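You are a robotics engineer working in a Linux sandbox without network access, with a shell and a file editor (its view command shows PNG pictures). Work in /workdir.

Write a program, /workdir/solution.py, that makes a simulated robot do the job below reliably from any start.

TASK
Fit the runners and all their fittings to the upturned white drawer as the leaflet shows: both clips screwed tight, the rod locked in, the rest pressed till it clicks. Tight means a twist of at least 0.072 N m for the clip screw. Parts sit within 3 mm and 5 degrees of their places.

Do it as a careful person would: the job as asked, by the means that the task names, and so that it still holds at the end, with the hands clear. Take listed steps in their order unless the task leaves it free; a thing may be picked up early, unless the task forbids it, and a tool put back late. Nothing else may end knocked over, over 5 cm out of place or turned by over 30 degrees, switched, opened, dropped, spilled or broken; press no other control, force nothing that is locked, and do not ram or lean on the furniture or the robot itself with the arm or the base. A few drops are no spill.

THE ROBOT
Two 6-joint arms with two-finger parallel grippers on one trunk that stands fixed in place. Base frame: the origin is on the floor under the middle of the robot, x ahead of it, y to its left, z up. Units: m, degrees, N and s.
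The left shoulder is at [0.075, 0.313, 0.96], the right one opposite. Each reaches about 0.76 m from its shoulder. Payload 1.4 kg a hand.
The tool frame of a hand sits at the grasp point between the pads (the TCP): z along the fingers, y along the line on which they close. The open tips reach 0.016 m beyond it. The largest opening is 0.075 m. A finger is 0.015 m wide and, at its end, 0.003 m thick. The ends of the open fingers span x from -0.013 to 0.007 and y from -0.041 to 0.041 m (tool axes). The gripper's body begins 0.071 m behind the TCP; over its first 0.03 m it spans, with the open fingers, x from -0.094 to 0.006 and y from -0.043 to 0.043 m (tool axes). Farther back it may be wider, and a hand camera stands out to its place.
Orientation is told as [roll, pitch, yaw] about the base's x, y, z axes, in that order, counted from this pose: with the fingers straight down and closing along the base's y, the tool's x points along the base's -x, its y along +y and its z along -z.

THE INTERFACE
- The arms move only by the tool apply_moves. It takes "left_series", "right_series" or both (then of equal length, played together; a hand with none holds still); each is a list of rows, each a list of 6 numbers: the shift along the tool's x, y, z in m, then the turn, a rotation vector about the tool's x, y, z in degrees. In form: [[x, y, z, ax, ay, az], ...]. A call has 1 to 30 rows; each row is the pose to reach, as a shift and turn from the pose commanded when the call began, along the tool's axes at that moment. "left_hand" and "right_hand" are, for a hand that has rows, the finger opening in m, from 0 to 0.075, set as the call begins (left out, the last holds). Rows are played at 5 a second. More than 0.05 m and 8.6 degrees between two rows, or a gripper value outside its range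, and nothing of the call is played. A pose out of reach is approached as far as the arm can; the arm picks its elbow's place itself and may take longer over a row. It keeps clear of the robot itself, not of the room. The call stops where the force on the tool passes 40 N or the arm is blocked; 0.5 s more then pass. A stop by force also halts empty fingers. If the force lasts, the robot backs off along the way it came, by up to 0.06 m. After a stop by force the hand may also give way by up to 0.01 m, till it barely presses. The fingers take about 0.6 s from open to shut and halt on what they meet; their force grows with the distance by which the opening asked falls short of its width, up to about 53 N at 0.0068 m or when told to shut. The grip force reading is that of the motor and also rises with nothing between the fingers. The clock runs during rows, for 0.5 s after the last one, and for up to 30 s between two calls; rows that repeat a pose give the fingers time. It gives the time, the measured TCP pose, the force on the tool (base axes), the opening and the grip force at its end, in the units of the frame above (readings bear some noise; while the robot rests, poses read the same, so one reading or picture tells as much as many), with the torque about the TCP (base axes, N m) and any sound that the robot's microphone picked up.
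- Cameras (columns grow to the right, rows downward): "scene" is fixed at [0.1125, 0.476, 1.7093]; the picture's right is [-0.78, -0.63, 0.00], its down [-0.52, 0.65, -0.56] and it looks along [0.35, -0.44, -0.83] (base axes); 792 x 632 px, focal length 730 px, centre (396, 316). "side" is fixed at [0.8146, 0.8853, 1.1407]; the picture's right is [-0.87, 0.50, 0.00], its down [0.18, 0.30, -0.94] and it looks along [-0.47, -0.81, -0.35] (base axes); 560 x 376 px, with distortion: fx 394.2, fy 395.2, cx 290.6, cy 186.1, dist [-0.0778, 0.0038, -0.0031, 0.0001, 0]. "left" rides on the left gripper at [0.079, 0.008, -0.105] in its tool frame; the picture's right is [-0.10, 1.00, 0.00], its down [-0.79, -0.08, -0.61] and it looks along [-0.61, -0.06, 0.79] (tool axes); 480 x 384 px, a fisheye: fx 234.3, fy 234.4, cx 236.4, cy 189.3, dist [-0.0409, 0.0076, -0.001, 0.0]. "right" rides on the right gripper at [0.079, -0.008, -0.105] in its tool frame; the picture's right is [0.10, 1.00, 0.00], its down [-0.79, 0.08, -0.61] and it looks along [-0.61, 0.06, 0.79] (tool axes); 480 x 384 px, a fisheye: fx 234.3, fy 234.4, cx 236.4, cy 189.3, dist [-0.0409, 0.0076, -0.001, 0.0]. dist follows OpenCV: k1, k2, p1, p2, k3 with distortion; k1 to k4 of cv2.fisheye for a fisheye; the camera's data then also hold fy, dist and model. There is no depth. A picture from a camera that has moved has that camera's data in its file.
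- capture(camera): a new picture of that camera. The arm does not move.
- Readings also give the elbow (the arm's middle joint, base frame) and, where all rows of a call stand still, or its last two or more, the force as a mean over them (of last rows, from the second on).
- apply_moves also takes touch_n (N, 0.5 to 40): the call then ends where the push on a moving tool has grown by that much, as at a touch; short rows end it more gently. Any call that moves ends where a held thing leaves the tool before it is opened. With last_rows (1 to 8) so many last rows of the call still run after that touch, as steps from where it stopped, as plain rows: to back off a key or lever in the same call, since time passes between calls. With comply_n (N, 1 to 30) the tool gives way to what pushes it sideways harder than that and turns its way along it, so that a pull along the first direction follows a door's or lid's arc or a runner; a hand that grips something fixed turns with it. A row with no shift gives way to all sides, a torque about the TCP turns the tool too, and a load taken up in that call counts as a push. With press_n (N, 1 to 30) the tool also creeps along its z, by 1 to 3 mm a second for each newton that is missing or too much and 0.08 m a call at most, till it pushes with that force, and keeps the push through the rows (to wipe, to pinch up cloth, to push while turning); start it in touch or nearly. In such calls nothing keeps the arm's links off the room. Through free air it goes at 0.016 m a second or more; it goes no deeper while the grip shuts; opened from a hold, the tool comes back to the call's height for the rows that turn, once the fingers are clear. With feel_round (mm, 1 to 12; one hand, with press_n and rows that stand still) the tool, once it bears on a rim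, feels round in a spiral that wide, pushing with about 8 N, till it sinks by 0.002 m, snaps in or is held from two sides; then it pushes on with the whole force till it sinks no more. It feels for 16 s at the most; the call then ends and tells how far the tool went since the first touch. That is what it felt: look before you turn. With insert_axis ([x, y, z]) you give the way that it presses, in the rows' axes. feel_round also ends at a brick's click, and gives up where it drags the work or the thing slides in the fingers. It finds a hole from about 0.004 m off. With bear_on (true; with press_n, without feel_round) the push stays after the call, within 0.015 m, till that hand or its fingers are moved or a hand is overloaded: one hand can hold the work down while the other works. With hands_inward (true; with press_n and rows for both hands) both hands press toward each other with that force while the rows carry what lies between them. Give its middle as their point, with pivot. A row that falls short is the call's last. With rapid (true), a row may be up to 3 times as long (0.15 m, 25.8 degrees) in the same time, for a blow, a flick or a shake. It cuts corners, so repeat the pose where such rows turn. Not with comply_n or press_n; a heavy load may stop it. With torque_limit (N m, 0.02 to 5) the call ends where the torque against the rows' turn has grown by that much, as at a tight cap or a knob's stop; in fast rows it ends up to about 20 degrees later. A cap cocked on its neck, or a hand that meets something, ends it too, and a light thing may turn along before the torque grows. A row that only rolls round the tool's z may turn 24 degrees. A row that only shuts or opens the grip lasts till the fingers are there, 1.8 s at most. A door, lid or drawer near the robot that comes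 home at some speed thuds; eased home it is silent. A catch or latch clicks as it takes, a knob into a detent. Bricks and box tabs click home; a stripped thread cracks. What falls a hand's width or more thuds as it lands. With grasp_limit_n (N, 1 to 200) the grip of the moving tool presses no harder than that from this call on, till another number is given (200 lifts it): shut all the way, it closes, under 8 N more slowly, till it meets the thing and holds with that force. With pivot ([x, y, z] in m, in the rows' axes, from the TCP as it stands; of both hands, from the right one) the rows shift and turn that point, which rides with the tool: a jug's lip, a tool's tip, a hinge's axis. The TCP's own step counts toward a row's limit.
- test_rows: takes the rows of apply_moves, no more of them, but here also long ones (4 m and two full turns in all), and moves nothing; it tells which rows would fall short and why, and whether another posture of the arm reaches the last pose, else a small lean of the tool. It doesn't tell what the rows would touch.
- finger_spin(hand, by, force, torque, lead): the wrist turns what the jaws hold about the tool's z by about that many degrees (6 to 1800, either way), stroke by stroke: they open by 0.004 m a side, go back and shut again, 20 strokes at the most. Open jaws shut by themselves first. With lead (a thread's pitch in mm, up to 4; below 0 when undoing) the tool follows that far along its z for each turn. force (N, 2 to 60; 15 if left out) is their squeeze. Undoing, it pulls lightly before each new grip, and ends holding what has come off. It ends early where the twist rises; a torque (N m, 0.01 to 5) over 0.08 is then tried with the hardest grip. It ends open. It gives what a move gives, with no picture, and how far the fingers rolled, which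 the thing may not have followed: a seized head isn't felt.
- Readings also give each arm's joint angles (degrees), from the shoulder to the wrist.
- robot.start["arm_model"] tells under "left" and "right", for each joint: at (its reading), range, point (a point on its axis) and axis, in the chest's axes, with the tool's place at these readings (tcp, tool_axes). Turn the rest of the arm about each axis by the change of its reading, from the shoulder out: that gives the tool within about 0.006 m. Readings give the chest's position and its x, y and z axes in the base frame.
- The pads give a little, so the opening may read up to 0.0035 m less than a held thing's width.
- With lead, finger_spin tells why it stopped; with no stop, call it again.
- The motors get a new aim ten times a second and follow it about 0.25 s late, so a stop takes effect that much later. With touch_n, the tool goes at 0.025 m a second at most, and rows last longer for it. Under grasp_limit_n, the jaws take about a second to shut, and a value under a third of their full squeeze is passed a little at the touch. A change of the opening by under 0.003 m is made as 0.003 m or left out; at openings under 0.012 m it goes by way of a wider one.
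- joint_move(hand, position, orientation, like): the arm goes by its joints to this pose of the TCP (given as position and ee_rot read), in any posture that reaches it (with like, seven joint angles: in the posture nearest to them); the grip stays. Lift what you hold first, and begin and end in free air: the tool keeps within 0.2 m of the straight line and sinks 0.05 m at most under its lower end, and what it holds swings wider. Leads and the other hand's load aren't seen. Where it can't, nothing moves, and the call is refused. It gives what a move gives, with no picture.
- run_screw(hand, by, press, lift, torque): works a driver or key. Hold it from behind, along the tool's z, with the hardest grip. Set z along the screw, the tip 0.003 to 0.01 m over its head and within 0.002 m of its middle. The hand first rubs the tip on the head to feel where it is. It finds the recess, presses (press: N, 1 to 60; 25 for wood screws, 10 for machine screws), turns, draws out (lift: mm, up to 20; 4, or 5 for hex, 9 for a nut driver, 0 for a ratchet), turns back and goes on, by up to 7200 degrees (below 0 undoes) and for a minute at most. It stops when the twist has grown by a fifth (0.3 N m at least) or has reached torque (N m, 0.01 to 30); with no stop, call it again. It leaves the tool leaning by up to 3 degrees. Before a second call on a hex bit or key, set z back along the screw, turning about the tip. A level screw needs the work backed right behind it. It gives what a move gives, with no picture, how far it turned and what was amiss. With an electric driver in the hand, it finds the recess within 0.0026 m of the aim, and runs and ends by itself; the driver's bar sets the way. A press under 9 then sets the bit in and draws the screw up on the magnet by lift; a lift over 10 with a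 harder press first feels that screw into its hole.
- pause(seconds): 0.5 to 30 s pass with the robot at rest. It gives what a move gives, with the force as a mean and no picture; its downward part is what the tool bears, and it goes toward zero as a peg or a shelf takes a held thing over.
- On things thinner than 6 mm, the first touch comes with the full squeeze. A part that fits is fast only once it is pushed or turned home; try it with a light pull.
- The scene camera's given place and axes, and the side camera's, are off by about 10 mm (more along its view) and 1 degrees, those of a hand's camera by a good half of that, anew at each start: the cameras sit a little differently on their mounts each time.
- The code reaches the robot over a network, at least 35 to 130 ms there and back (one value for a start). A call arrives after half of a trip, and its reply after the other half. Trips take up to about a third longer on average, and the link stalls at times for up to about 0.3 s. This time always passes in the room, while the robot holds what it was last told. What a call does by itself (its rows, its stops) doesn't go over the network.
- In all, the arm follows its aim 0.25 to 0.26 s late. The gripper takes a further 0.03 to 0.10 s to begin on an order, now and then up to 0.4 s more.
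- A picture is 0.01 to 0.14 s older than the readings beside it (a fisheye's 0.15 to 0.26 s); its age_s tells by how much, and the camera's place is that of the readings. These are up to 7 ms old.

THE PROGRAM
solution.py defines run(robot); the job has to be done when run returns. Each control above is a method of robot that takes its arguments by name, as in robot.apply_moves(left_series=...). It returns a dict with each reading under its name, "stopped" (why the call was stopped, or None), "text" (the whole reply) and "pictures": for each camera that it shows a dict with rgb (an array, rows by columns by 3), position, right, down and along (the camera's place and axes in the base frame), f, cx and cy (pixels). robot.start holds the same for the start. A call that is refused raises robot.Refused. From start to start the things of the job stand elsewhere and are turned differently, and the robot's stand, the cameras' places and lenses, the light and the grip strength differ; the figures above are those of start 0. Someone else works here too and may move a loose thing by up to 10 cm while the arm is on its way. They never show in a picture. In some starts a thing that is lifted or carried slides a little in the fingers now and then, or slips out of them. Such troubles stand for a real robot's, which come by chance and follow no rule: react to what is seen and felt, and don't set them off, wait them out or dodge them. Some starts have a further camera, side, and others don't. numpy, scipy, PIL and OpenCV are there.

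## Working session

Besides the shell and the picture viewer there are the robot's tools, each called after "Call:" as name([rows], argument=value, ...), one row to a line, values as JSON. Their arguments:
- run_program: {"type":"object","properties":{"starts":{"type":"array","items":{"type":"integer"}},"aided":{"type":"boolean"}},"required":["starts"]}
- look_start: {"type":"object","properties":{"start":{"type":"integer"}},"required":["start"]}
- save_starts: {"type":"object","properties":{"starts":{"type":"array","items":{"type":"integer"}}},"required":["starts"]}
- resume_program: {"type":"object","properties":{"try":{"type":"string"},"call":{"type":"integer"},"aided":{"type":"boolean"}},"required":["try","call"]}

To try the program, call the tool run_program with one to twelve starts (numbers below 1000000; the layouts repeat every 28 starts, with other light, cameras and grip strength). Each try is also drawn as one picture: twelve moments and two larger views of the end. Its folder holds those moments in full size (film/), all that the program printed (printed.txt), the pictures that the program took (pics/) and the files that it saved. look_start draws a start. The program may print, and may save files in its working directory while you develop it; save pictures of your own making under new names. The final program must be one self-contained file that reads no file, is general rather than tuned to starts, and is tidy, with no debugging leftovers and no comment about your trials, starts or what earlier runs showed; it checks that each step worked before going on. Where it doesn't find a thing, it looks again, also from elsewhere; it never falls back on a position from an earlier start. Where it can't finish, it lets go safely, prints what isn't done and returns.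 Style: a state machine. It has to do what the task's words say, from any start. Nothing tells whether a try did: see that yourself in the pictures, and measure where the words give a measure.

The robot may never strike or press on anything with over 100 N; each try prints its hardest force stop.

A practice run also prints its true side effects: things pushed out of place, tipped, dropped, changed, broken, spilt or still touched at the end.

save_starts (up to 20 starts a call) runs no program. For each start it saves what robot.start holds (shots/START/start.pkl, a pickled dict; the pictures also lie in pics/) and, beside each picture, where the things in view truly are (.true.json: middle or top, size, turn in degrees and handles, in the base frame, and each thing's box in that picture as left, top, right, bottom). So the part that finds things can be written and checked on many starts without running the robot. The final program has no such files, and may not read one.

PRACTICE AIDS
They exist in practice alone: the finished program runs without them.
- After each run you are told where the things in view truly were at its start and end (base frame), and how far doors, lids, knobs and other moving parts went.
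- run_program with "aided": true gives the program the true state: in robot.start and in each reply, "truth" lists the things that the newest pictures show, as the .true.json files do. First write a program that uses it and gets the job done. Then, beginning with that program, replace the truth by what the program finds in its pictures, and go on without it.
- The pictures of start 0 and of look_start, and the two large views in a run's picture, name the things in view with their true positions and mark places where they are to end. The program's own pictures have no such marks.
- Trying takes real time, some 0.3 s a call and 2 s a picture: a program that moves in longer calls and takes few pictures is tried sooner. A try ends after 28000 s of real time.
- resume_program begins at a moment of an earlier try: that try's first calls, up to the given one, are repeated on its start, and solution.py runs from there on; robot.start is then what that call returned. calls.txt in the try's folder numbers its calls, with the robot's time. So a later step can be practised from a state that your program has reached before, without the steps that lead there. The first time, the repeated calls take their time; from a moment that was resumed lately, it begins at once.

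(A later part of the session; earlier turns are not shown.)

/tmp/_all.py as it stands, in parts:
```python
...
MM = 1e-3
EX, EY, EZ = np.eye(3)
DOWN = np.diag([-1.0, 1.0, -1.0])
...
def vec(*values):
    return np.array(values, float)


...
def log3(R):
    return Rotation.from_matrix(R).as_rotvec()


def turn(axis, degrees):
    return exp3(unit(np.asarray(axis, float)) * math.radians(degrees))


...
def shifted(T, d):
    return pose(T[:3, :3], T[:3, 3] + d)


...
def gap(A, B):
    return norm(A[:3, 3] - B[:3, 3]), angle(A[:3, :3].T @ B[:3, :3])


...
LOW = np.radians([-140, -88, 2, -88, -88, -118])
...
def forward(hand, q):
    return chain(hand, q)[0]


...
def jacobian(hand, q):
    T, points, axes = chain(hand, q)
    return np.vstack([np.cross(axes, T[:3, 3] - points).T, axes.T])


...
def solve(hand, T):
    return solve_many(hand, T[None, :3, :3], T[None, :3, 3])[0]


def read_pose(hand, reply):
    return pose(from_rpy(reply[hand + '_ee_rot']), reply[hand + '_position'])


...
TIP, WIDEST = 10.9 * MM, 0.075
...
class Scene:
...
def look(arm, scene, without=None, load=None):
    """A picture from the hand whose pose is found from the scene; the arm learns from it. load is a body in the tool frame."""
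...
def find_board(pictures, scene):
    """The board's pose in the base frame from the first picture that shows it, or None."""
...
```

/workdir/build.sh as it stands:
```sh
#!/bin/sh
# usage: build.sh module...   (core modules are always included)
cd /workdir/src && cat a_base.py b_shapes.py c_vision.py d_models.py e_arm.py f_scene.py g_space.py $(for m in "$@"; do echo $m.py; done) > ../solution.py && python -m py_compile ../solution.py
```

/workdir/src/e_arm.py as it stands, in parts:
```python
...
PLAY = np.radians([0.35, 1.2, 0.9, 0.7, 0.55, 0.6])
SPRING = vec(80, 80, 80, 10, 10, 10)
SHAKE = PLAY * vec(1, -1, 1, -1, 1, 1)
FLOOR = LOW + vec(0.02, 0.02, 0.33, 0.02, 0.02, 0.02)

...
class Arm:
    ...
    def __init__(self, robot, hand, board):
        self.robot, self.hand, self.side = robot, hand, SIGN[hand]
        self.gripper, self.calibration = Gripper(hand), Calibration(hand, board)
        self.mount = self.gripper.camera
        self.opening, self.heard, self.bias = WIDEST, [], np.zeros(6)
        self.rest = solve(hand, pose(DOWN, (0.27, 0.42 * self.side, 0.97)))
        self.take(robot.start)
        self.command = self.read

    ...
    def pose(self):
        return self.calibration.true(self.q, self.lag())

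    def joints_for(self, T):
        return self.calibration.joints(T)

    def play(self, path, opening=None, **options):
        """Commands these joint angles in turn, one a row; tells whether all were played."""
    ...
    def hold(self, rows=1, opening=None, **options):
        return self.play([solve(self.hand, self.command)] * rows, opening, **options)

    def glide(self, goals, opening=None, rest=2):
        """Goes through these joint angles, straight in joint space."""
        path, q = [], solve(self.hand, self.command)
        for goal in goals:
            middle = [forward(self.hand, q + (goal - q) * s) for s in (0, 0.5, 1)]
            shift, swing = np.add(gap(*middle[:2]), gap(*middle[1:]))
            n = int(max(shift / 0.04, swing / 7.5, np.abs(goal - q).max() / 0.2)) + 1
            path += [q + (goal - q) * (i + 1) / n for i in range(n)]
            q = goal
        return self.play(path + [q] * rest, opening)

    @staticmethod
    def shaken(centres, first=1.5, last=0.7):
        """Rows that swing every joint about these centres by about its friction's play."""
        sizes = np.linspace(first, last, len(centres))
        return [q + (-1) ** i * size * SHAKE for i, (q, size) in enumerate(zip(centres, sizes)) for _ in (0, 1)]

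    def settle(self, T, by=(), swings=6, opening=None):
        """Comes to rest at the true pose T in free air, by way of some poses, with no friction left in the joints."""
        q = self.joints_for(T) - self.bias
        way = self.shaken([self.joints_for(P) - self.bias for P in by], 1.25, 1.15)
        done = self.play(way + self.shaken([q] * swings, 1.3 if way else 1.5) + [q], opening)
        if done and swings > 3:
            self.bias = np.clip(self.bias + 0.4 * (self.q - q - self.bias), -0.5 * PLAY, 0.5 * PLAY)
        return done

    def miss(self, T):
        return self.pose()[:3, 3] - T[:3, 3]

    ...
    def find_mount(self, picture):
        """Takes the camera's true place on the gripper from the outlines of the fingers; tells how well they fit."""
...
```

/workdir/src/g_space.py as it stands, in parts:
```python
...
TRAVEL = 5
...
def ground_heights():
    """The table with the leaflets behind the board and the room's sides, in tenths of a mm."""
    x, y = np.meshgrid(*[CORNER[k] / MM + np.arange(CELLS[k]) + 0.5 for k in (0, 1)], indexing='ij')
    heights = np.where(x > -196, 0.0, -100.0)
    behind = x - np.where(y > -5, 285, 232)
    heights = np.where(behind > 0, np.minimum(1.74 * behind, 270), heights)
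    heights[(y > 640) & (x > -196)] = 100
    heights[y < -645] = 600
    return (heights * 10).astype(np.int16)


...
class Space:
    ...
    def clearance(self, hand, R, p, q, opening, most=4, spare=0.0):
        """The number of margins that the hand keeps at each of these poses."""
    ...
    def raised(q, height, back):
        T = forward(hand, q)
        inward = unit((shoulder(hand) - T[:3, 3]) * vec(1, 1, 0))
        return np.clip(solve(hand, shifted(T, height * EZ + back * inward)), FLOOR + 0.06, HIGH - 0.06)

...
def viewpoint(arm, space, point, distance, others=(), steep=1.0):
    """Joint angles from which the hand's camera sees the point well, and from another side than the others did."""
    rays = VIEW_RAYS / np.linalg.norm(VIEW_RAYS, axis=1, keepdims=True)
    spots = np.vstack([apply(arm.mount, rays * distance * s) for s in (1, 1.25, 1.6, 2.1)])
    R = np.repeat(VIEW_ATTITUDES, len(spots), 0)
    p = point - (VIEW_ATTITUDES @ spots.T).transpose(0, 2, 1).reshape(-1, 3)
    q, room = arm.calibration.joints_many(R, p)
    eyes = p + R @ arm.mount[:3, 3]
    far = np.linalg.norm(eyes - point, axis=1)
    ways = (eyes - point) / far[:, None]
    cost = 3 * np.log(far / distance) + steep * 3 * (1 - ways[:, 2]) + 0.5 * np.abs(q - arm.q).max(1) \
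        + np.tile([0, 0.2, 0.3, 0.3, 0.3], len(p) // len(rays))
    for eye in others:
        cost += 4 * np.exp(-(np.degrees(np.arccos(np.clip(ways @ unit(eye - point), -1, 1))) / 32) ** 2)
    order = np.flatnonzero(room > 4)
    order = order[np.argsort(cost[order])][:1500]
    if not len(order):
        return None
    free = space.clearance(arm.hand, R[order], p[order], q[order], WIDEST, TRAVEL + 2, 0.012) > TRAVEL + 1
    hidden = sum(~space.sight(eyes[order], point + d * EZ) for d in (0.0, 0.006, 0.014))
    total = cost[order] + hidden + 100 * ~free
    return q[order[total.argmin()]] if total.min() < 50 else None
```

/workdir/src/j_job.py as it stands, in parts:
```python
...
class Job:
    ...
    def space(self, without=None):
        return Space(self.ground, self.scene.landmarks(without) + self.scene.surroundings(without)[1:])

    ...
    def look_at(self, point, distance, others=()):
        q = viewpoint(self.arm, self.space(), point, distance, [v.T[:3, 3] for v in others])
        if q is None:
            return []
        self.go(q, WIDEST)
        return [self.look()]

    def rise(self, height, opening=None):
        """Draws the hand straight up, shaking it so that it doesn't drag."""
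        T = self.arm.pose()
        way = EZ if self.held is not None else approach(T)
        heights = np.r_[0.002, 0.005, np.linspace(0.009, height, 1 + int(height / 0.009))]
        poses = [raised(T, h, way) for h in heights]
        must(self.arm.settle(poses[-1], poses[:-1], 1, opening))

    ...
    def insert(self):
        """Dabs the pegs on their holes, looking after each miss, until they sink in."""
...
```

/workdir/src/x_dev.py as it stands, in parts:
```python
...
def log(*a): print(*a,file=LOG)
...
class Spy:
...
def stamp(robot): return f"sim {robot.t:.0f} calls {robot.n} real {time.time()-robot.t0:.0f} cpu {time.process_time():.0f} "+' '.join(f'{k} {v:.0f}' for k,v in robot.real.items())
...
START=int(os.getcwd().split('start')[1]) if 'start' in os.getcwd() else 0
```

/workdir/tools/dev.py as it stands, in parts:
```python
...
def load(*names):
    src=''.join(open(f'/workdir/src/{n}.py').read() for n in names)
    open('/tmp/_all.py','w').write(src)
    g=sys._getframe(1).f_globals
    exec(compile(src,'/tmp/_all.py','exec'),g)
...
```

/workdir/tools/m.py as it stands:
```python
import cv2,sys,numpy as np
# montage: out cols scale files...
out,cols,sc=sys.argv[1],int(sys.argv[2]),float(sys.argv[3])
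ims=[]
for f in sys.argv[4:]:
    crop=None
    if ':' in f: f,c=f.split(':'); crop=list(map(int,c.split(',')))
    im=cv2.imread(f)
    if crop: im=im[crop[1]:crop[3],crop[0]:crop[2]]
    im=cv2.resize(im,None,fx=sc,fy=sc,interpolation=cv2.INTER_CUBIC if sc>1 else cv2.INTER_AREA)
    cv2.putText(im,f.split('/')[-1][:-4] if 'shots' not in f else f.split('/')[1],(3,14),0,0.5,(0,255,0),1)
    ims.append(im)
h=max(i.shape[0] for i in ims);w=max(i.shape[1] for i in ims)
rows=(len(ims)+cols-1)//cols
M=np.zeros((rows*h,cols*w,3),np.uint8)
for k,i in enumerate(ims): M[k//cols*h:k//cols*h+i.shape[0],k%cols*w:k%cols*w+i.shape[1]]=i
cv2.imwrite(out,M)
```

```bash
cd /workdir && cat runs/012_start*/out.txt | cut -c1-200; cat runs/011_start16/printed.txt | cut -c1-220; cat runs/010_start16/printed.txt | cut -c1-220; sed -n 1,42p src/x_fric.py | cut -c1-200
```

```text
left fast12 mean [ 0.08 -0.16  0.27 -0.12 -0.13  0.05 -0.41  1.04 -0.14] sd [0.07 0.21 0.24 0.12 0.09 0.1  0.64 0.42 0.9 ]
right fast12 mean [-0.05  0.18  0.12 -0.02 -0.13  0.06 -0.99  0.04 -1.44] sd [0.16 0.11 0.1  0.08 0.2  0.1  0.72 0.87 0.21]
left fast12lo mean [ 0.03 -0.02  0.27 -0.09 -0.12  0.05 -0.76  0.75 -0.94] sd [0.09 0.33 0.05 0.15 0.26 0.26 0.83 0.95 2.08]
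right fast12lo mean [-0.04  0.06  0.42 -0.09 -0.16  0.2  -2.36 -0.   -2.25] sd [0.08 0.09 0.18 0.22 0.31 0.12 1.06 0.97 0.7 ]
left fast20 mean [ 0.07 -0.14  0.27 -0.   -0.19  0.02 -0.86  1.26 -0.13] sd [0.06 0.23 0.12 0.07 0.25 0.05 0.76 0.9  1.44]
right fast20 mean [-0.03  0.19  0.16 -0.03 -0.14 -0.04 -1.11  0.09 -1.63] sd [0.09 0.08 0.11 0.11 0.22 0.08 0.7  0.99 0.69]
left fast8 mean [ 0.12 -0.07  0.22  0.1  -0.1   0.07 -1.12  1.41 -0.33] sd [0.1  0.24 0.22 0.14 0.2  0.28 0.75 0.94 1.29]
right fast8 mean [ 0.06  0.09  0.31 -0.   -0.06  0.14 -2.04  0.24 -1.84] sd [0.18 0.15 0.14 0.18 0.23 0.19 0.64 1.18 0.72]
left slow6 mean [-0.   -0.06  0.23 -0.05  0.03  0.15 -0.85  0.22 -0.51] sd [0.08 0.17 0.25 0.12 0.1  0.15 0.85 0.4  1.41]
right slow6 mean [-0.07  0.09  0.2  -0.03 -0.1  -0.07 -1.2  -0.25 -1.35] sd [0.13 0.16 0.12 0.11 0.08 0.1  0.8  0.47 0.69]
left slow12 mean [ 0.07  0.12  0.17  0.02 -0.01  0.09 -0.9   0.8  -1.34] sd [0.03 0.1  0.17 0.08 0.04 0.07 0.58 0.21 0.77]
right slow12 mean [ 0.09  0.26  0.15 -0.04 -0.01  0.   -1.1   0.26 -1.81] sd [0.08 0.11 0.1  0.04 0.09 0.08 0.42 0.25 0.23]
left flat12 mean [ 0.06  0.13  0.04  0.01 -0.16 -0.04 -0.15  0.89 -1.  ] sd [0.11 0.44 0.14 0.06 0.24 0.15 0.97 0.84 2.58]
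right flat12 mean [-0.03  0.2   0.18  0.1  -0.15  0.16 -1.89  0.05 -1.88] sd [0.03 0.11 0.17 0.31 0.15 0.15 1.36 0.64 0.69]
Traceback (most recent call last):
  File "solution.py", line 218, in run
    r=S.play(h,[T]+[forward(h,q+b*a) for a in A]+[T])
  File "solution.py", line 183, in play
    r=s.r.apply_moves(**{h+'_series':rows_of(s.cmd[h],ch)},**k)
Refused: row 1 steps farther than a row can; nothing moved
Traceback (most recent call last):
  File "solution.py", line 229, in run
    S.play(h,P);S.cap(h)
    ~~~~~~^^^^^
  File "solution.py", line 183, in play
    r=s.r.apply_moves(**{h+'_series':rows_of(s.cmd[h],ch)},**k)
Refused: row 1 steps farther than a row can; nothing moved
def run(robot):
    S=Simple(robot);rng=np.random.default_rng(1)
    rod=[t for t in robot.start['truth'] if t['name']=='pinion rod'][0]['centre']
    c=vec(rod[0],rod[1]-0.3955,0.72)
    def note(tag): S.log.append(('note',tag))
    for h in SIGN: S.joint(h,pose(DOWN,[0.25,0.45*SIGN[h],0.95]))
    for h in SIGN:
        g=SIGN[h]
        note('random');n=0
        while n<36:
            big=n%3==2
            R=turn(EY,rng.uniform(-45,25) if big else rng.uniform(-15,8))@turn(EX,rng.uniform(-35,35) if big else rng.uniform(-5,5))@turn(EZ,rng.uniform(-100,100))@DOWN
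            y=rng.uniform(0.04,0.42);T=pose(R,c+vec(rng.uniform(-0.14,0.17),g*y,rng.uniform(0.15,0.2)))
            if solve(h,T)[1]<3 or apply(T,vec(-0.09,0,-0.07))[0]>c[0]+0.25: continue
            n+=1;S.joint(h,T);S.play(h,[T]*2);S.cap(h)
        T=pose(DOWN,c+vec(-0.06,0.08*g,0.14));S.joint(h,T);q=solve(h,T)[0]
        note('steps')
        for d in list(np.arange(0,3.1,0.5))+list(np.arange(2.75,-0.6,-0.25))+list(np.arange(-0.25,2.6,0.25)):
            S.play(h,[forward(h,q+np.radians(d)*vec(1,-1,1,-1,1,1))]);S.cap(h)
        note('dither')
        for k in range(4):
            S.joint(h,forward(h,q+np.radians(rng.choice([-3,3],6))*vec(1,0.5,0.5,1,1,1)))
            b=np.radians([0.35,1.1,0.85,0.45,0.5,0.45])*vec(1,-1,1,-1,1,1)
            P=[forward(h,q+b*a*(-1)**i) for i,a in enumerate(np.linspace(2.0,0.6,8)) for _ in range(2)]+[T]
            S.play(h,P);S.cap(h)
        note('joint_move')
        for k in range(3):
            S.joint(h,forward(h,q+np.radians(rng.choice([-3,3],6))*vec(1,0.5,0.5,1,1,1)))
            r=robot.joint_move(hand=h,position=[float(x) for x in T[:3,3]],orientation=[0,0,0]);S.cmd[h]=T
            S.log.append(('move',h,T,'jm',{a:b for a,b in r.items() if a!='pictures'}));S.play(h,[T])
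        note('touch')
        T=pose(DOWN,c+vec(-0.03,0.05*g,0.125));S.line(h,T,**{h+'_hand':0.0});S.play(h,[T]*4);S.cap(h)
        for kw in (dict(touch_n=5),dict(touch_n=12),dict(press_n=10),dict(press_n=25)):
            note(str(kw))
            S.play(h,[shifted(T,vec(0,0,-0.005*i)) for i in range(1,11 if 'touch_n' in kw else 5)]+([shifted(T,vec(0,0,-0.02))]*15 if 'press_n' in kw else []),**kw);S.cap(h)
            X=S.cmd[h];S.play(h,[X]*2);S.cap(h)
            S.play(h,[shifted(X,vec(0,0,0.01*i)) for i in range(1,5)]);S.play(h,[S.cmd[h]]*2);S.cap(h)
            r=robot.joint_move(hand=h,position=[float(x) for x in T[:3,3]],orientation=[0,0,0]);S.cmd[h]=T
            S.log.append(('move',h,T,'jm',{a:b for a,b in r.items() if a!='pictures'}))
        S.line(h,shifted(T,vec(0,0,0.08)),**{h+'_hand':0.075})
        S.joint(h,pose(DOWN,[0.25,0.45*g,0.95]))
        S.save()
```

```bash
cd /workdir && export OMP_NUM_THREADS=1 && cat > /tmp/t.py <<'E'
import sys;sys.path.insert(0,'/workdir/tools')
from dev import *
load('a_base')
np.set_printoptions(precision=2,suppress=True,linewidth=160)
for f in ('runs/009_start10/log.pkl',):
    L=pickle.load(open(f,'rb'));tag=None;n=0
    for e in L:
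        if e[0]=='note': tag=e[1];continue
        if e[0]=='move' and tag=='steps':
            h,T,r=e[1],e[2],e[4]
            q=solve(h,read_pose(h,r));c=solve(h,T)
            if n==0 or h!=h0: c0=c;h0=h;print(h,np.degrees(c))
            n+=1;print(np.degrees(c-c0)[0].round(2),np.degrees(q-c)*[1,-1,1,-1,1,1])
E
python /tmp/t.py
```

```text
(no output)
```

```bash
cd /workdir && export OMP_NUM_THREADS=1 && sed -i "s#('runs/009_start10/log.pkl',)#('runs/010_start10/log.pkl','runs/008_start10/log.pkl')#" /tmp/t.py && python /tmp/t.py | head -70; ls -la runs/0{07,08,09,10}_*/log.pkl
```

```text
left [-37.14  50.04  60.38  69.58  -0.   -37.14]
0.0 [ 0.39  0.98  0.7   0.35 -0.49 -0.4 ]
0.5 [ 0.1   0.54  0.16 -0.17 -0.54 -0.4 ]
1.0 [-0.26  0.11 -0.22 -0.54 -0.6  -0.56]
1.5 [-0.33 -0.3  -0.61 -0.71 -0.69 -0.83]
2.0 [-0.3  -0.82 -1.1  -1.06 -0.66 -0.61]
2.5 [-0.32 -1.24 -1.05 -1.1  -0.78 -0.54]
3.0 [-0.27 -1.79 -1.04 -1.04 -0.92 -0.8 ]
2.75 [-0.02 -1.51 -0.4  -0.49 -0.38 -0.25]
2.5 [ 0.12 -1.24  0.05 -0.06 -0.13 -0.02]
2.25 [ 0.22 -1.03  0.17  0.04  0.03  0.19]
2.0 [ 0.42 -0.8   0.39  0.28  0.28  0.49]
1.75 [ 0.52 -0.61  0.28  0.04  0.43  0.69]
1.5 [ 0.6  -0.32  0.56  0.28  0.67  0.87]
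1.25 [ 0.42 -0.07  0.83  0.53  0.34  0.6 ]
1.0 [0.46 0.14 0.66 0.35 0.5  0.74]
0.75 [0.55 0.42 0.89 0.54 0.75 0.94]
0.5 [0.37 0.65 1.11 0.8  0.49 0.57]
0.25 [0.61 0.94 0.65 0.61 0.65 0.8 ]
0.0 [0.46 1.   0.49 0.33 0.63 0.96]
-0.25 [0.42 1.11 0.71 0.4  0.47 0.82]
-0.5 [0.64 1.44 1.09 0.77 0.66 0.94]
-0.25 [0.41 1.13 0.75 0.41 0.47 0.71]
0.0 [0.18 0.87 0.47 0.14 0.22 0.48]
0.25 [ 0.12  0.64  0.2  -0.09  0.05  0.22]
0.5 [-0.08  0.33 -0.16 -0.38 -0.2   0.02]
0.75 [-0.27  0.17 -0.31 -0.57 -0.37 -0.27]
1.0 [-0.51 -0.15 -0.68 -0.93 -0.7  -0.51]
1.25 [-0.26 -0.38 -0.74 -0.79 -0.49 -0.66]
1.5 [-0.47 -0.64 -1.01 -1.05 -0.73 -0.77]
1.75 [-0.35 -0.77 -1.   -1.02 -0.59 -0.46]
2.0 [-0.32 -1.12 -0.92 -0.75 -0.54 -0.64]
2.25 [-0.37 -1.27 -0.96 -0.78 -0.62 -0.69]
2.5 [-0.35 -1.62 -1.19 -0.96 -0.59 -0.58]
right [22.28 34.02 87.88 58.11 -0.   22.28]
0.0 [-0.27  0.85  0.75  0.24 -0.84 -0.46]
0.5 [-0.42  0.35  0.16 -0.27 -0.98 -0.32]
1.0 [-0.41 -0.13 -0.35 -0.59 -0.95 -0.51]
1.5 [-0.52 -0.67 -0.77 -0.76 -0.92 -0.52]
2.0 [-0.58 -1.09 -0.92 -0.67 -1.17 -0.78]
2.5 [-0.39 -1.46 -0.9  -0.8  -0.89 -0.59]
3.0 [-0.53 -2.07 -1.32 -1.16 -1.07 -0.53]
2.75 [-0.28 -1.74 -0.9  -0.64 -0.73 -0.17]
2.5 [-0.12 -1.54 -0.66 -0.45 -0.52 -0.02]
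2.25 [ 0.07 -1.29 -0.43 -0.2  -0.27  0.27]
2.0 [ 0.16 -1.02 -0.08  0.04 -0.07  0.46]
1.75 [ 0.37 -0.79  0.14  0.27  0.18  0.67]
1.5 [ 0.25 -0.49  0.46  0.4   0.26  0.75]
1.25 [ 0.25 -0.28  0.7   0.66  0.36  0.45]
1.0 [ 0.22 -0.08  0.87  0.41  0.19  0.63]
0.75 [0.33 0.24 1.17 0.68 0.34 0.74]
0.5 [ 0.21  0.35  0.31 -0.04  0.37  0.71]
0.25 [0.28 0.72 0.7  0.34 0.34 0.58]
0.0 [0.39 0.91 0.89 0.51 0.55 0.68]
-0.25 [0.39 0.81 0.51 0.14 0.55 0.79]
-0.5 [0.32 1.07 0.88 0.47 0.35 0.52]
-0.25 [ 0.05  0.67  0.46 -0.07 -0.01  0.25]
0.0 [-0.13  0.46  0.22 -0.17 -0.19 -0.03]
0.25 [-0.17  0.22 -0.04 -0.47 -0.34 -0.27]
0.5 [-0.39 -0.03 -0.29 -0.72 -0.59 -0.49]
0.75 [-0.47 -0.29 -0.6  -0.52 -0.74 -0.67]
1.0 [-0.48 -0.51 -0.83 -0.82 -0.9  -0.38]
1.25 [-0.45 -0.74 -1.07 -0.96 -0.66 -0.56]
1.5 [-0.41 -1.01 -1.27 -1.19 -0.82 -0.51]
1.75 [-0.57 -1.29 -0.96 -0.92 -0.88 -0.37]
2.0 [-0.67 -1.44 -0.89 -0.73 -1.14 -0.58]
2.25 [-0.51 -1.65 -0.61 -0.53 -1.07 -0.61]
2.5 [-0.55 -1.9  -0.84 -0.81 -1.   -0.45]
-rw-r--r-- 1 agent agent 10654840 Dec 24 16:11 runs/007_start16/log.pkl
-rw-r--r-- 1 agent agent 32095401 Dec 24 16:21 runs/008_start10/log.pkl
-rw-r--r-- 1 agent agent  8389171 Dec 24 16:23 runs/009_start10/log.pkl
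-rw-r--r-- 1 agent agent 96858426 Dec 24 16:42 runs/010_start10/log.pkl
```

```bash
cd /workdir && python - <<'E'
import re
p='src/e_arm.py';s=open(p).read()
old=s[s.index("    def glide(self"):s.index("    @staticmethod\n    def shaken")]
new='''    def glide(self, goals, opening=None, rest=2):
        """Goes through these joint angles, straight in joint space; each joint's aim leads it by its friction's play."""
        path, q = [], self.q
        for goal in goals:
            middle = [forward(self.hand, q + (goal - q) * s) for s in (0, 0.5, 1)]
            shift, swing = np.add(gap(*middle[:2]), gap(*middle[1:]))
            n = int(max(shift / 0.04, swing / 7.5, np.abs(goal - q).max() / 0.2)) + 1
            lead = PLAY * np.clip((goal - q) / 0.01, -1, 1) - self.bias
            path += [q + (goal - q) * (i + 1) / n + lead for i in range(n)]
            q = goal
        return self.play(path + path[-1:] * rest, opening)

'''
s=s.replace(old,new)
s=s.replace("self.opening, self.heard, self.bias = WIDEST, [], np.zeros(6)","self.opening, self.heard, self.bias = WIDEST, [], USUAL_BIAS")
s=s.replace("FLOOR = LOW +","USUAL_BIAS = np.radians([0, 0.12, 0.18, 0, -0.05, 0.05])\nFLOOR = LOW +")
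s=s.replace("self.bias = np.clip(self.bias + 0.4 * (self.q - q - self.bias), -0.5 * PLAY, 0.5 * PLAY)","self.bias = self.bias + 0.5 * np.clip(self.q - q - self.bias, -0.7 * PLAY, 0.7 * PLAY)")
open(p,'w').write(s)
p='src/g_space.py';s=open(p).read()
s=s.replace("heights[y < -645] = 600","heights[y < -585] = 600")
s=s.replace("free = space.clearance(arm.hand, R[order], p[order], q[order], WIDEST, TRAVEL + 2, 0.012) > TRAVEL + 1","free = space.clearance(arm.hand, R[order], p[order], q[order], WIDEST, TRAVEL + 3, 0.012) > TRAVEL + 2")
open(p,'w').write(s)
E
cat > src/x_e1.py <<'E'
def fmt(a):
    if isinstance(a,np.ndarray): return '['+' '.join(f'{x:.2f}' for x in a.ravel())+']'
    return str(a)
def note(*a): pass
def note_view(*a): pass
def run(robot):
    robot=Spy(robot);scene=Scene();board=find_board(robot.start['pictures'],scene);job=Job(robot,scene,board)
    hand='left' if START%2 else 'right';job.arm=arm=job.arms[hand];g=arm.side;rng=np.random.default_rng(0)
    log('mount',arm.find_mount(robot.start['pictures'][hand]));arm.glide([arm.rest]);job.look();job.look_at(vec(-0.03,0.06*g,0.09),0.2)
    V={'two':[-1.8,1.0],'three':[2.0,-1.4,0.95],'four':[-2.0,1.55,-1.2,0.95],'six':list(np.linspace(1.5,0.7,6)*[1,-1,1,-1,1,-1])}
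    for at,lean,yaw in (((-0.06,0.05*g,0.085),0,0),((0.06,0.07*g,0.085),35,-30*g)):
        R=turn(EZ,yaw)@turn(EY,-lean)@DOWN;T=pose(R,vec(*at)-R@(TIP*EZ)+0.002*(lean>0)*EZ)
        goal=arm.joints_for(raised(T,0.03));job.go(goal,0.075);log('glide miss',fmt(arm.miss(raised(T,0.03))*1e3),fmt(np.degrees(arm.q-goal)));arm.hold(4,0.0);job.look()
        for k in range(3): arm.settle(raised(T,0.004));log('settle',fmt(arm.miss(raised(T,0.004))*1e3),fmt(np.degrees(arm.bias)))
        for name,A in V.items():
            E=[]
            for k in range(7):
                aim=shifted(T,np.r_[rng.uniform(-1,1,2)*MM,0]);q=arm.joints_for(raised(aim,0.003))-arm.bias
                lever=-jacobian(hand,q)[2,1];down=np.eye(6)[1]*(0.004/lever+PLAY[1])
                F=lambda f:jacobian(hand,q).T@np.r_[0,0,-f,np.cross(R@(TIP*EZ),-f*EZ)]/SPRING
                rows=[q+a*SHAKE for a in A for _ in(0,1)]+[q+0.6*down,q+down,q+down+F(1.5)+SHAKE*vec(0,0,0,1,1,1),q+down+F(2.5)+SHAKE*vec(0,0,0,1,1,1),q+down+F(2.5)-SHAKE*vec(0,0,0,1,1,1),q+down+F(2.5)-SHAKE*vec(0,0,0,1,1,1),q+down+F(2.5)]
                arm.play(rows);E.append(np.r_[arm.miss(aim)*1e3,arm.force[2],np.degrees(log3(arm.pose()[:3,:3]@R.T))[2]])
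            E=np.array(E);log(hand,lean,name,'mean',fmt(E[1:].mean(0)),'sd',fmt(E[1:].std(0)),'first',fmt(E[0]))
        job.rise(0.03)
    job.go(arm.rest);log(stamp(robot))
E
sh build.sh i_find h_grasp j_job x_dev x_e1
```

```text
(no output)
```

Call:
run_program(starts=[53,66], aided=true)

```text
start 53: the program ran to its end; ended at 244 s after 75 calls; force stops 0; side effects: none; picture: runs/022_start53/film.png
truly, at the start (base frame, m): left locking clip middle [0.338, 0.32, 0.741], turned -90.0 degrees; right locking clip middle [0.338, -0.25, 0.741], turned -90.0 degrees; pinion rod middle [0.453, 0.43, 0.756], turned 0.0 degrees; clip screw middle [0.318, 0.38, 0.739], turned -90.0 degrees; release lever middle [0.422, 0.32, 0.743], turned -90.0 degrees; height wheel middle [0.373, 0.38, 0.739], turned -90.0 degrees; left runner middle [0.453, 0.247, 0.754], turned -90.0 degrees; end buffer middle [0.375, 0.476, 0.728], turned 89.0 degrees; soft close damper middle [0.519, 0.31, 0.743], turned -90.0 degrees; white rod bearing middle [0.539, 0.487, 0.731], turned 98.0 degrees; rod lock middle [0.558, 0.365, 0.74], turned -90.0 degrees; clip screw middle [0.318, -0.31, 0.739], turned -90.0 degrees; release lever middle [0.422, -0.25, 0.743], turned -90.0 degrees; height wheel middle [0.269, -0.297, 0.729], turned 82.0 degrees; right runner middle [0.453, -0.177, 0.754], turned -90.0 degrees; end buffer middle [0.428, -0.31, 0.741], turned -90.0 degrees
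truly, at the end (base frame, m): left locking clip middle [0.338, 0.32, 0.741], turned -90.0 degrees; right locking clip middle [0.338, -0.25, 0.741], turned -90.0 degrees; pinion rod middle [0.453, 0.43, 0.756], turned 0.0 degrees; clip screw middle [0.318, 0.38, 0.739], turned -90.0 degrees; release lever middle [0.422, 0.32, 0.743], turned -90.0 degrees; height wheel middle [0.373, 0.38, 0.739], turned -90.0 degrees; left runner middle [0.453, 0.247, 0.754], turned -90.0 degrees; end buffer middle [0.375, 0.476, 0.728], turned 89.0 degrees; soft close damper middle [0.519, 0.31, 0.743], turned -90.0 degrees; white rod bearing middle [0.539, 0.487, 0.731], turned 98.0 degrees; rod lock middle [0.558, 0.365, 0.74], turned -90.0 degrees; release lever middle [0.422, -0.25, 0.743], turned -90.0 degrees; height wheel middle [0.269, -0.297, 0.728], turned 81.0 degrees; right runner middle [0.453, -0.177, 0.754], turned -90.0 degrees; end buffer middle [0.428, -0.31, 0.741], turned -90.0 degrees; soft close damper middle [0.518, -0.24, 0.743], turned -90.0 degrees

start 66: the program ran to its end; ended at 238 s after 75 calls; force stops 0; side effects: none; picture: runs/022_start66/film.png
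truly, at the start (base frame, m): left locking clip middle [0.338, 0.22, 0.741], turned -90.0 degrees; right locking clip middle [0.338, -0.35, 0.741], turned -90.0 degrees; pinion rod middle [0.453, 0.33, 0.756], turned 0.0 degrees; clip screw middle [0.318, 0.28, 0.739], turned -90.0 degrees; release lever middle [0.422, 0.22, 0.743], turned -90.0 degrees; height wheel middle [0.373, 0.28, 0.739], turned -90.0 degrees; left runner middle [0.453, 0.147, 0.754], turned -90.0 degrees; end buffer middle [0.428, 0.28, 0.741], turned -90.0 degrees; soft close damper middle [0.519, 0.21, 0.743], turned -90.0 degrees; white rod bearing middle [0.493, 0.265, 0.746], turned -90.0 degrees; rod lock middle [0.496, 0.379, 0.727], turned -1.0 degrees; clip screw middle [0.318, -0.41, 0.739], turned -90.0 degrees; release lever middle [0.422, -0.35, 0.743], turned -90.0 degrees; height wheel middle [0.265, -0.209, 0.731], turned -72.0 degrees; right runner middle [0.453, -0.277, 0.754], turned -90.0 degrees; end buffer middle [0.388, -0.51, 0.728], turned 17.0 degrees
truly, at the end (base frame, m): left locking clip middle [0.338, 0.22, 0.741], turned -90.0 degrees; right locking clip middle [0.338, -0.35, 0.741], turned -90.0 degrees; pinion rod middle [0.453, 0.33, 0.756], turned 0.0 degrees; clip screw middle [0.318, 0.28, 0.739], turned -90.0 degrees; release lever middle [0.422, 0.22, 0.743], turned -90.0 degrees; height wheel middle [0.373, 0.28, 0.739], turned -90.0 degrees; left runner middle [0.453, 0.147, 0.754], turned -90.0 degrees; end buffer middle [0.428, 0.28, 0.741], turned -90.0 degrees; soft close damper middle [0.519, 0.21, 0.743], turned -90.0 degrees; white rod bearing middle [0.493, 0.265, 0.746], turned -90.0 degrees; rod lock middle [0.496, 0.379, 0.727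], turned 0.0 degrees; release lever middle [0.422, -0.35, 0.743], turned -90.0 degrees; height wheel middle [0.265, -0.209, 0.731], turned -72.0 degrees; right runner middle [0.453, -0.277, 0.754], turned -90.0 degrees; end buffer middle [0.388, -0.51, 0.728], turned 17.0 degrees; soft close damper middle [0.518, -0.34, 0.743], turned -90.0 degrees
```

```bash
cd /workdir && cat runs/022_start*/log.txt | cut -c1-200
```

```text
mount 0.8594509152292963
   #3 t=9 apply_moves {'left hand out of reach, approached as far as the arm can': 'row 18 (row 18: the arm would meet the other arm; short by 0.028 m and 7.0 degrees)'}
glide miss [10.31 50.31 11.74] [9.19 -6.95 9.46 -4.76 4.11 -4.67]
settle [10.43 47.55 9.56] [0.12 -0.30 0.49 -0.24 0.14 -0.16]
settle [11.02 47.98 8.19] [0.24 -0.72 0.81 -0.49 0.34 -0.37]
settle [11.77 46.85 8.13] [0.37 -1.14 1.12 -0.73 0.53 -0.58]
left 0 two mean [10.37 45.43 -0.09 2.03 12.91] sd [0.34 0.28 0.28 0.70 0.06] first [9.71 46.59 -0.25 1.50 13.01]
left 0 three mean [10.36 46.30 0.08 1.70 12.97] sd [1.03 0.44 0.54 0.69 0.09] first [9.44 46.98 -0.22 3.00 13.01]
left 0 four mean [9.11 46.43 -0.28 2.57 12.87] sd [0.68 0.58 0.07 0.43 0.11] first [10.03 46.53 0.41 2.10 12.91]
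left 0 six mean [9.34 46.53 -0.11 2.37 13.00] sd [0.94 0.37 0.20 0.39 0.06] first [10.03 46.64 -0.18 2.60 12.80]
glide miss [1.26 73.96 2.17] [9.18 -5.09 8.71 -4.75 1.12 -6.14]
settle [-1.29 73.70 -1.06] [0.49 -1.56 1.44 -0.98 0.72 -0.79]
settle [0.40 73.18 0.59] [0.61 -1.98 1.75 -1.22 0.91 -1.00]
settle [1.01 73.32 -2.69] [0.73 -2.40 2.07 -1.47 0.90 -1.21]
left 35 two mean [-5.34 73.94 -13.58 2.62 13.14] sd [1.48 0.74 1.48 0.86 0.09] first [-4.02 73.69 -12.62 2.50 13.03]
left 35 three mean [-4.87 73.17 -13.69 2.40 12.96] sd [1.36 0.40 0.92 0.59 0.11] first [-7.47 72.90 -15.17 2.30 12.88]
left 35 four mean [-6.47 72.95 -14.91 2.20 12.92] sd [0.99 0.18 0.84 0.15 0.03] first [-4.84 73.01 -13.14 2.30 13.14]
left 35 six mean [-4.57 73.18 -13.39 2.48 12.97] sd [0.53 0.54 0.38 0.33 0.04] first [-5.40 72.63 -13.42 1.90 13.03]
sim 244 calls 75 real 556 cpu 4 apply_moves 547 capture 5
mount 0.8148057616132182
glide miss [-1.25 0.95 -3.06] [0.18 0.42 0.06 -0.19 -0.25 -0.11]
settle [-0.50 -0.50 -3.19] [-0.00 0.28 0.28 -0.15 0.00 0.12]
settle [-0.67 0.79 1.28] [0.03 0.17 0.32 -0.10 -0.03 0.13]
settle [0.82 0.95 1.63] [0.05 0.09 0.22 -0.05 -0.02 0.16]
right 0 two mean [-0.91 -1.56 -0.92 3.97 0.02] sd [0.94 0.43 0.14 0.55 0.10] first [1.54 0.00 -0.99 3.10 -0.25]
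right 0 three mean [-0.84 -0.51 -0.88 3.60 0.18] sd [0.41 0.38 0.15 0.43 0.09] first [-1.82 -1.03 -0.72 3.10 0.01]
right 0 four mean [-1.58 -1.30 -0.78 3.80 0.09] sd [0.38 0.37 0.07 0.56 0.10] first [-1.88 -0.89 -0.54 3.20 0.03]
right 0 six mean [-1.46 -0.60 -0.82 3.97 0.08] sd [0.46 0.30 0.13 0.55 0.06] first [-0.75 -0.49 -0.65 3.60 0.04]
glide miss [-1.58 -1.57 -3.76] [-0.14 0.20 0.27 -0.12 0.19 -0.21]
settle [-0.49 -1.37 -1.91] [0.01 0.21 0.15 0.08 -0.01 0.06]
settle [0.61 1.01 1.15] [0.05 0.16 0.12 0.04 0.03 0.01]
settle [0.60 1.22 0.99] [0.11 0.12 0.11 -0.03 0.15 0.06]
right 35 two mean [1.66 0.28 1.23 4.72 0.18] sd [0.47 0.84 0.07 0.40 0.10] first [1.61 1.16 1.31 4.40 0.26]
right 35 three mean [-0.11 0.50 1.19 4.70 0.09] sd [0.64 0.63 0.14 0.51 0.10] first [1.04 -0.90 1.08 5.50 0.04]
right 35 four mean [0.10 0.05 1.03 4.75 0.02] sd [0.66 0.58 0.13 0.54 0.05] first [-0.09 0.03 1.02 4.60 0.08]
right 35 six mean [-0.15 0.09 1.17 5.13 0.03] sd [0.51 0.66 0.14 0.64 0.08] first [0.80 -0.71 1.19 5.40 0.17]
sim 238 calls 75 real 674 cpu 4 apply_moves 664 capture 7
```

```bash
cd /workdir && grep -v " go \|reach" runs/018_start53/log.txt | sed -n '/== .*screw set/,$p' | cut -c1-150 | head -36; sed -n '128,150p' runs/018_start53/calls.txt | tr '\n' ';'
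```

```text
  180 == right screw set 1 #84 [-100.0 -72.0 95.0] tilt 0
  180 strokes 18 0
  184   view 33 #86 0.69 [1.3 -0.1 1.0 0.1 0.1 0.0]
  189   view 34 #88 0.67 [-0.1 -0.2 0.3 -0.1 0.1 0.1]
  199 stroke 170 0.09 0 0.0078 38.4 [-1.0 -1.0 -1.2] TRUE([-101.0 -72.0 94.0] -151 0)
  213 stroke 340 0.05 0 0.008 25.7 [-1.5 0.8 -0.0] TRUE([-101.0 -72.0 94.0] 41 0)
  227 stroke 510 0.06 0 0.0081 21.3 [-1.5 -0.0 -1.0] TRUE([-101.0 -72.0 94.0] -124 0)
  242 stroke 680 0.14 0.08 0.0081 20.3 [-1.0 -0.1 -1.4] TRUE([-101.0 -72.0 93.0] 71 0)
  256 stroke 850 0.08 0.01 0.008 19.6 [-1.2 -0.5 -0.3] TRUE([-101.0 -72.0 93.0] -95 0)
  274 stroke 1020 0.12 0.04 0.008 21.3 [-1.3 -0.3 -1.4] TRUE([-101.0 -73.0 93.0] 95 0)
  282   view 35 #121 0.67 [0.3 -0.7 0.1 0.0 -0.1 -0.0]
  291 stroke 1190 0.07 -0.01 0.008 21 [-1.5 -0.3 -1.2] TRUE([-101.0 -73.0 92.0] -68 0)
  305 stroke 1360 0.09 0.01 0.008 21 [-1.4 -0.3 -1.3] TRUE([-101.0 -73.0 92.0] 123 0)
  320 stroke 1530 0.06 -0.02 0.008 22.9 [-1.1 -1.1 -1.2] TRUE([-101.0 -73.0 91.0] -46 0)
  334 stroke 1700 0.04 -0.04 0.0081 20.9 [-1.2 -0.9 -1.0] TRUE([-101.0 -73.0 91.0] 146 0)
  348 stroke 1870 0.11 0.03 0.0081 20.1 [-1.3 -0.8 -1.0] TRUE([-101.0 -73.0 91.0] -22 0)
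  362 stroke 2040 0.06 -0.02 0.0079 20.3 [-1.0 -0.9 -0.8] TRUE([-101.0 -73.0 90.0] 170 0)
  370   view 36 #153 0.64 [-0.4 0.5 -0.3 -0.0 0.0 0.1]
  379 stroke 2210 0.11 0.03 0.0079 22.2 [-1.1 -0.7 -1.2] TRUE([-101.0 -73.0 90.0] 2 0)
  397 stroke 2380 0.11 0.03 0.008 22 [-2.0 2.2 -1.3] TRUE([-101.0 -73.0 90.0] -6 0)
   #167 t=410 apply_moves {'stopped': 'stopped in row 15 (right hand): the held thing left the tool; the commanded pose is now the measured one', 'sto
  410 TROUBLE tighten Trouble() (tighten)
  415 == right screw set 3 #169 [-100.0 -72.0 95.0] tilt 0
  415 strokes 18 0
  419   view 37 #171 0.66 [0.6 0.2 0.4 0.0 -0.1 -0.3]
  428   view 38 #174 0.65 [0.3 -0.7 0.1 -0.0 0.0 0.0]
   #177 t=438 apply_moves {'stopped': 'stopped in row 19 (right hand): the held thing left the tool; the commanded pose is now the measured one', 'sto
  438 TROUBLE tighten Trouble() (tighten)
  442 == right screw set 5 #179 [-100.0 -72.0 95.0] tilt 0
  442 strokes 18 0
  448   view 39 #181 0.65 [-0.1 0.2 -0.0 -0.0 -0.0 -0.1]
  456   view 40 #184 0.65 [0.4 -0.9 0.4 -0.0 -0.1 -0.1]
  465 stroke 170 0.15 0 0.0077 39 [-2.3 5.9 -1.5] TRUE([-101.0 -73.0 90.0] -46 0)
  480 stroke 340 0.15 0 0.0078 37.8 [-2.0 4.2 -1.6] TRUE([-101.0 -73.0 90.0] -59 0)
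  494 stroke 510 0.06 0 0.0071 16.8 [0.2 -5.7 -0.4] TRUE([-101.0 -73.0 90.0] -60 0)
  509 stroke 680 0.1 -0.05 0.0081 20 [-1.5 2.0 -1.6] TRUE([-101.0 -73.0 90.0] -61 0)
128 300.9 s apply_moves;129 305.2 s apply_moves;130 306.4 s apply_moves;131 309.1 s apply_moves;132 313.1 s apply_moves;133 315.2 s apply_moves;134 319.6 s apply_moves;135 320.7 s apply_moves;136 323.5 s apply_moves;137 327.4 s apply_moves;138 329.4 s apply_moves;139 333.7 s apply_moves;140 334.9 s apply_moves;141 337.6 s apply_moves;142 341.6 s apply_moves;143 343.7 s apply_moves;144 348.1 s apply_moves;145 349.2 s apply_moves;146 352.0 s apply_moves;147 355.9 s apply_moves;148 357.9 s apply_moves;149 362.2 s apply_moves;150 363.2 s apply_moves;
```

```bash
cd /workdir && export OMP_NUM_THREADS=1 && cat > /tmp/t.py <<'E'
import sys;sys.path.insert(0,'/workdir/tools')
from dev import *
load('a_base')
np.set_printoptions(precision=2,suppress=True,linewidth=160)
L=pickle.load(open('runs/010_start10/log.pkl','rb'));tag=None;X={'left':[],'right':[]}
for e in L:
    if e[0]=='note': tag=e[1];continue
    if e[0]=='move' and tag in('steps','random','dither'):
        h,T,r=e[1],e[2],e[4]
        q=solve(h,read_pose(h,r));c=solve(h,T)
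        W=np.r_[r[h+'_ft_force'],r[h+'_moment']];X[h].append(np.r_[q-c,jacobian(h,q).T@W])
for h in X:
    A=np.array(X[h]);print(h,len(A))
    for j in range(6):
        k,b=np.polyfit(A[:,6+j],A[:,j],1);print(j,'Kp',round(1/k,1),'offset deg',round(np.degrees(b),2),'res deg',round(np.degrees(np.std(A[:,j]-k*A[:,6+j]-b)),2),'of',round(np.degrees(A[:,j].std()),2))
E
python /tmp/t.py; sed -n '152,162p' runs/018_start53/calls.txt | tr '\n' ';'
```

```text
left 114
0 Kp 337.5 offset deg 0.06 res deg 0.27 of 0.28
1 Kp -57.6 offset deg 0.22 res deg 0.67 of 1.05
2 Kp 154.4 offset deg -0.03 res deg 0.35 of 0.8
3 Kp -169.1 offset deg 0.4 res deg 0.91 of 1.04
4 Kp 50.7 offset deg 0.02 res deg 0.69 of 0.71
5 Kp 35.9 offset deg 0.06 res deg 1.03 of 1.09
right 114
0 Kp 163.2 offset deg -0.13 res deg 0.23 of 0.27
1 Kp -44.2 offset deg 0.7 res deg 0.85 of 1.19
2 Kp 138.9 offset deg -0.0 res deg 0.38 of 0.82
3 Kp -193.3 offset deg 0.18 res deg 0.72 of 0.83
4 Kp 33.9 offset deg -0.16 res deg 0.8 of 0.84
5 Kp 88.2 offset deg 0.06 res deg 1.12 of 1.13
152 369.9 s apply_moves;153 369.9 s capture;154 373.1 s apply_moves;155 375.1 s apply_moves;156 379.4 s apply_moves;157 380.4 s apply_moves;158 383.1 s apply_moves;159 387.2 s apply_moves;160 390.3 s apply_moves;161 392.3 s apply_moves;162 396.6 s apply_moves;
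```

```bash
cd /workdir && export OMP_NUM_THREADS=1 && sed -i "s/tag in('steps','random','dither')/tag in('steps',)/" /tmp/t.py && cat >> /tmp/t.py <<'E'
A=np.array(X['left'])
for a in A[:22:1]: print(np.degrees(a[:6]),a[6:])
E
python /tmp/t.py
```

```text
left 33
0 Kp 182.5 offset deg 0.09 res deg 0.37 of 0.37
1 Kp -76.4 offset deg 0.32 res deg 0.62 of 0.9
2 Kp 165.8 offset deg -0.14 res deg 0.4 of 0.73
3 Kp -176.0 offset deg 0.27 res deg 0.4 of 0.61
4 Kp -20.4 offset deg -0.12 res deg 0.44 of 0.54
5 Kp 23.2 offset deg -0.01 res deg 0.32 of 0.63
right 33
0 Kp 63.2 offset deg -0.1 res deg 0.21 of 0.35
1 Kp -44.1 offset deg 0.5 res deg 0.59 of 0.91
2 Kp 132.1 offset deg -0.17 res deg 0.35 of 0.73
3 Kp -161.2 offset deg 0.27 res deg 0.39 of 0.55
4 Kp -17.6 offset deg -0.35 res deg 0.45 of 0.57
5 Kp 17.2 offset deg -0.01 res deg 0.48 of 0.53
[ 0.39 -0.98  0.7  -0.35 -0.49 -0.4 ] [-0.31  1.03  2.58  2.19 -0.01  0.2 ]
[ 0.1  -0.54  0.16  0.17 -0.54 -0.4 ] [-0.04  0.83  1.71  1.37 -0.09  0.09]
[-0.26 -0.11 -0.22  0.54 -0.6  -0.56] [-0.44 -0.13 -0.15 -0.07  0.16 -0.1 ]
[-0.33  0.3  -0.61  0.71 -0.69 -0.83] [ 0.02 -1.07 -1.46 -0.92  0.05 -0.16]
[-0.3   0.82 -1.1   1.06 -0.66 -0.61] [-0.28 -0.63 -0.98 -0.67  0.17 -0.2 ]
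[-0.32  1.24 -1.05  1.1  -0.78 -0.54] [-0.17 -0.5  -1.63 -1.47  0.13 -0.27]
[-0.27  1.79 -1.04  1.04 -0.92 -0.8 ] [ 0.04 -0.5  -2.31 -2.23  0.06 -0.33]
[-0.02  1.51 -0.4   0.49 -0.38 -0.25] [ 0.3  -1.2  -2.69 -2.19 -0.04 -0.25]
[ 0.12  1.24  0.05  0.06 -0.13 -0.02] [ 0.16 -0.94 -2.4  -2.05 -0.02 -0.21]
[ 0.22  1.03  0.17 -0.04  0.03  0.19] [ 0.05  0.54 -0.11 -0.48 -0.04 -0.02]
[ 0.42  0.8   0.39 -0.28  0.28  0.49] [ 0.28  0.21 -0.46 -0.67 -0.08 -0.03]
[ 0.52  0.61  0.28 -0.04  0.43  0.69] [ 0.    1.34  1.67  0.94 -0.06  0.22]
[ 0.6   0.32  0.56 -0.28  0.67  0.87] [-0.24  1.    1.1   0.54  0.02  0.12]
[ 0.42  0.07  0.83 -0.53  0.34  0.6 ] [ 0.52  1.16  1.7   1.08 -0.28  0.28]
[ 0.46 -0.14  0.66 -0.35  0.5   0.74] [-0.04  1.2   2.08  1.52 -0.09  0.29]
[ 0.55 -0.42  0.89 -0.54  0.75  0.94] [ 0.33  0.87  1.66  1.26 -0.18  0.21]
[ 0.37 -0.65  1.11 -0.8   0.49  0.57] [-0.3   1.46  2.32  1.62  0.04  0.26]
[ 0.61 -0.94  0.65 -0.61  0.65  0.8 ] [-0.11  0.8   2.1   1.8  -0.04  0.26]
[ 0.46 -1.    0.49 -0.33  0.63  0.96] [ 0.14  1.03  2.4   1.99 -0.17  0.31]
[ 0.42 -1.11  0.71 -0.4   0.47  0.82] [ 0.04  1.22  2.76  2.29 -0.08  0.3 ]
[ 0.64 -1.44  1.09 -0.77  0.66  0.94] [ 0.03  0.73  1.77  1.52 -0.06  0.26]
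[ 0.41 -1.13  0.75 -0.41  0.47  0.71] [ 0.19  1.51  3.05  2.4  -0.19  0.37]
```

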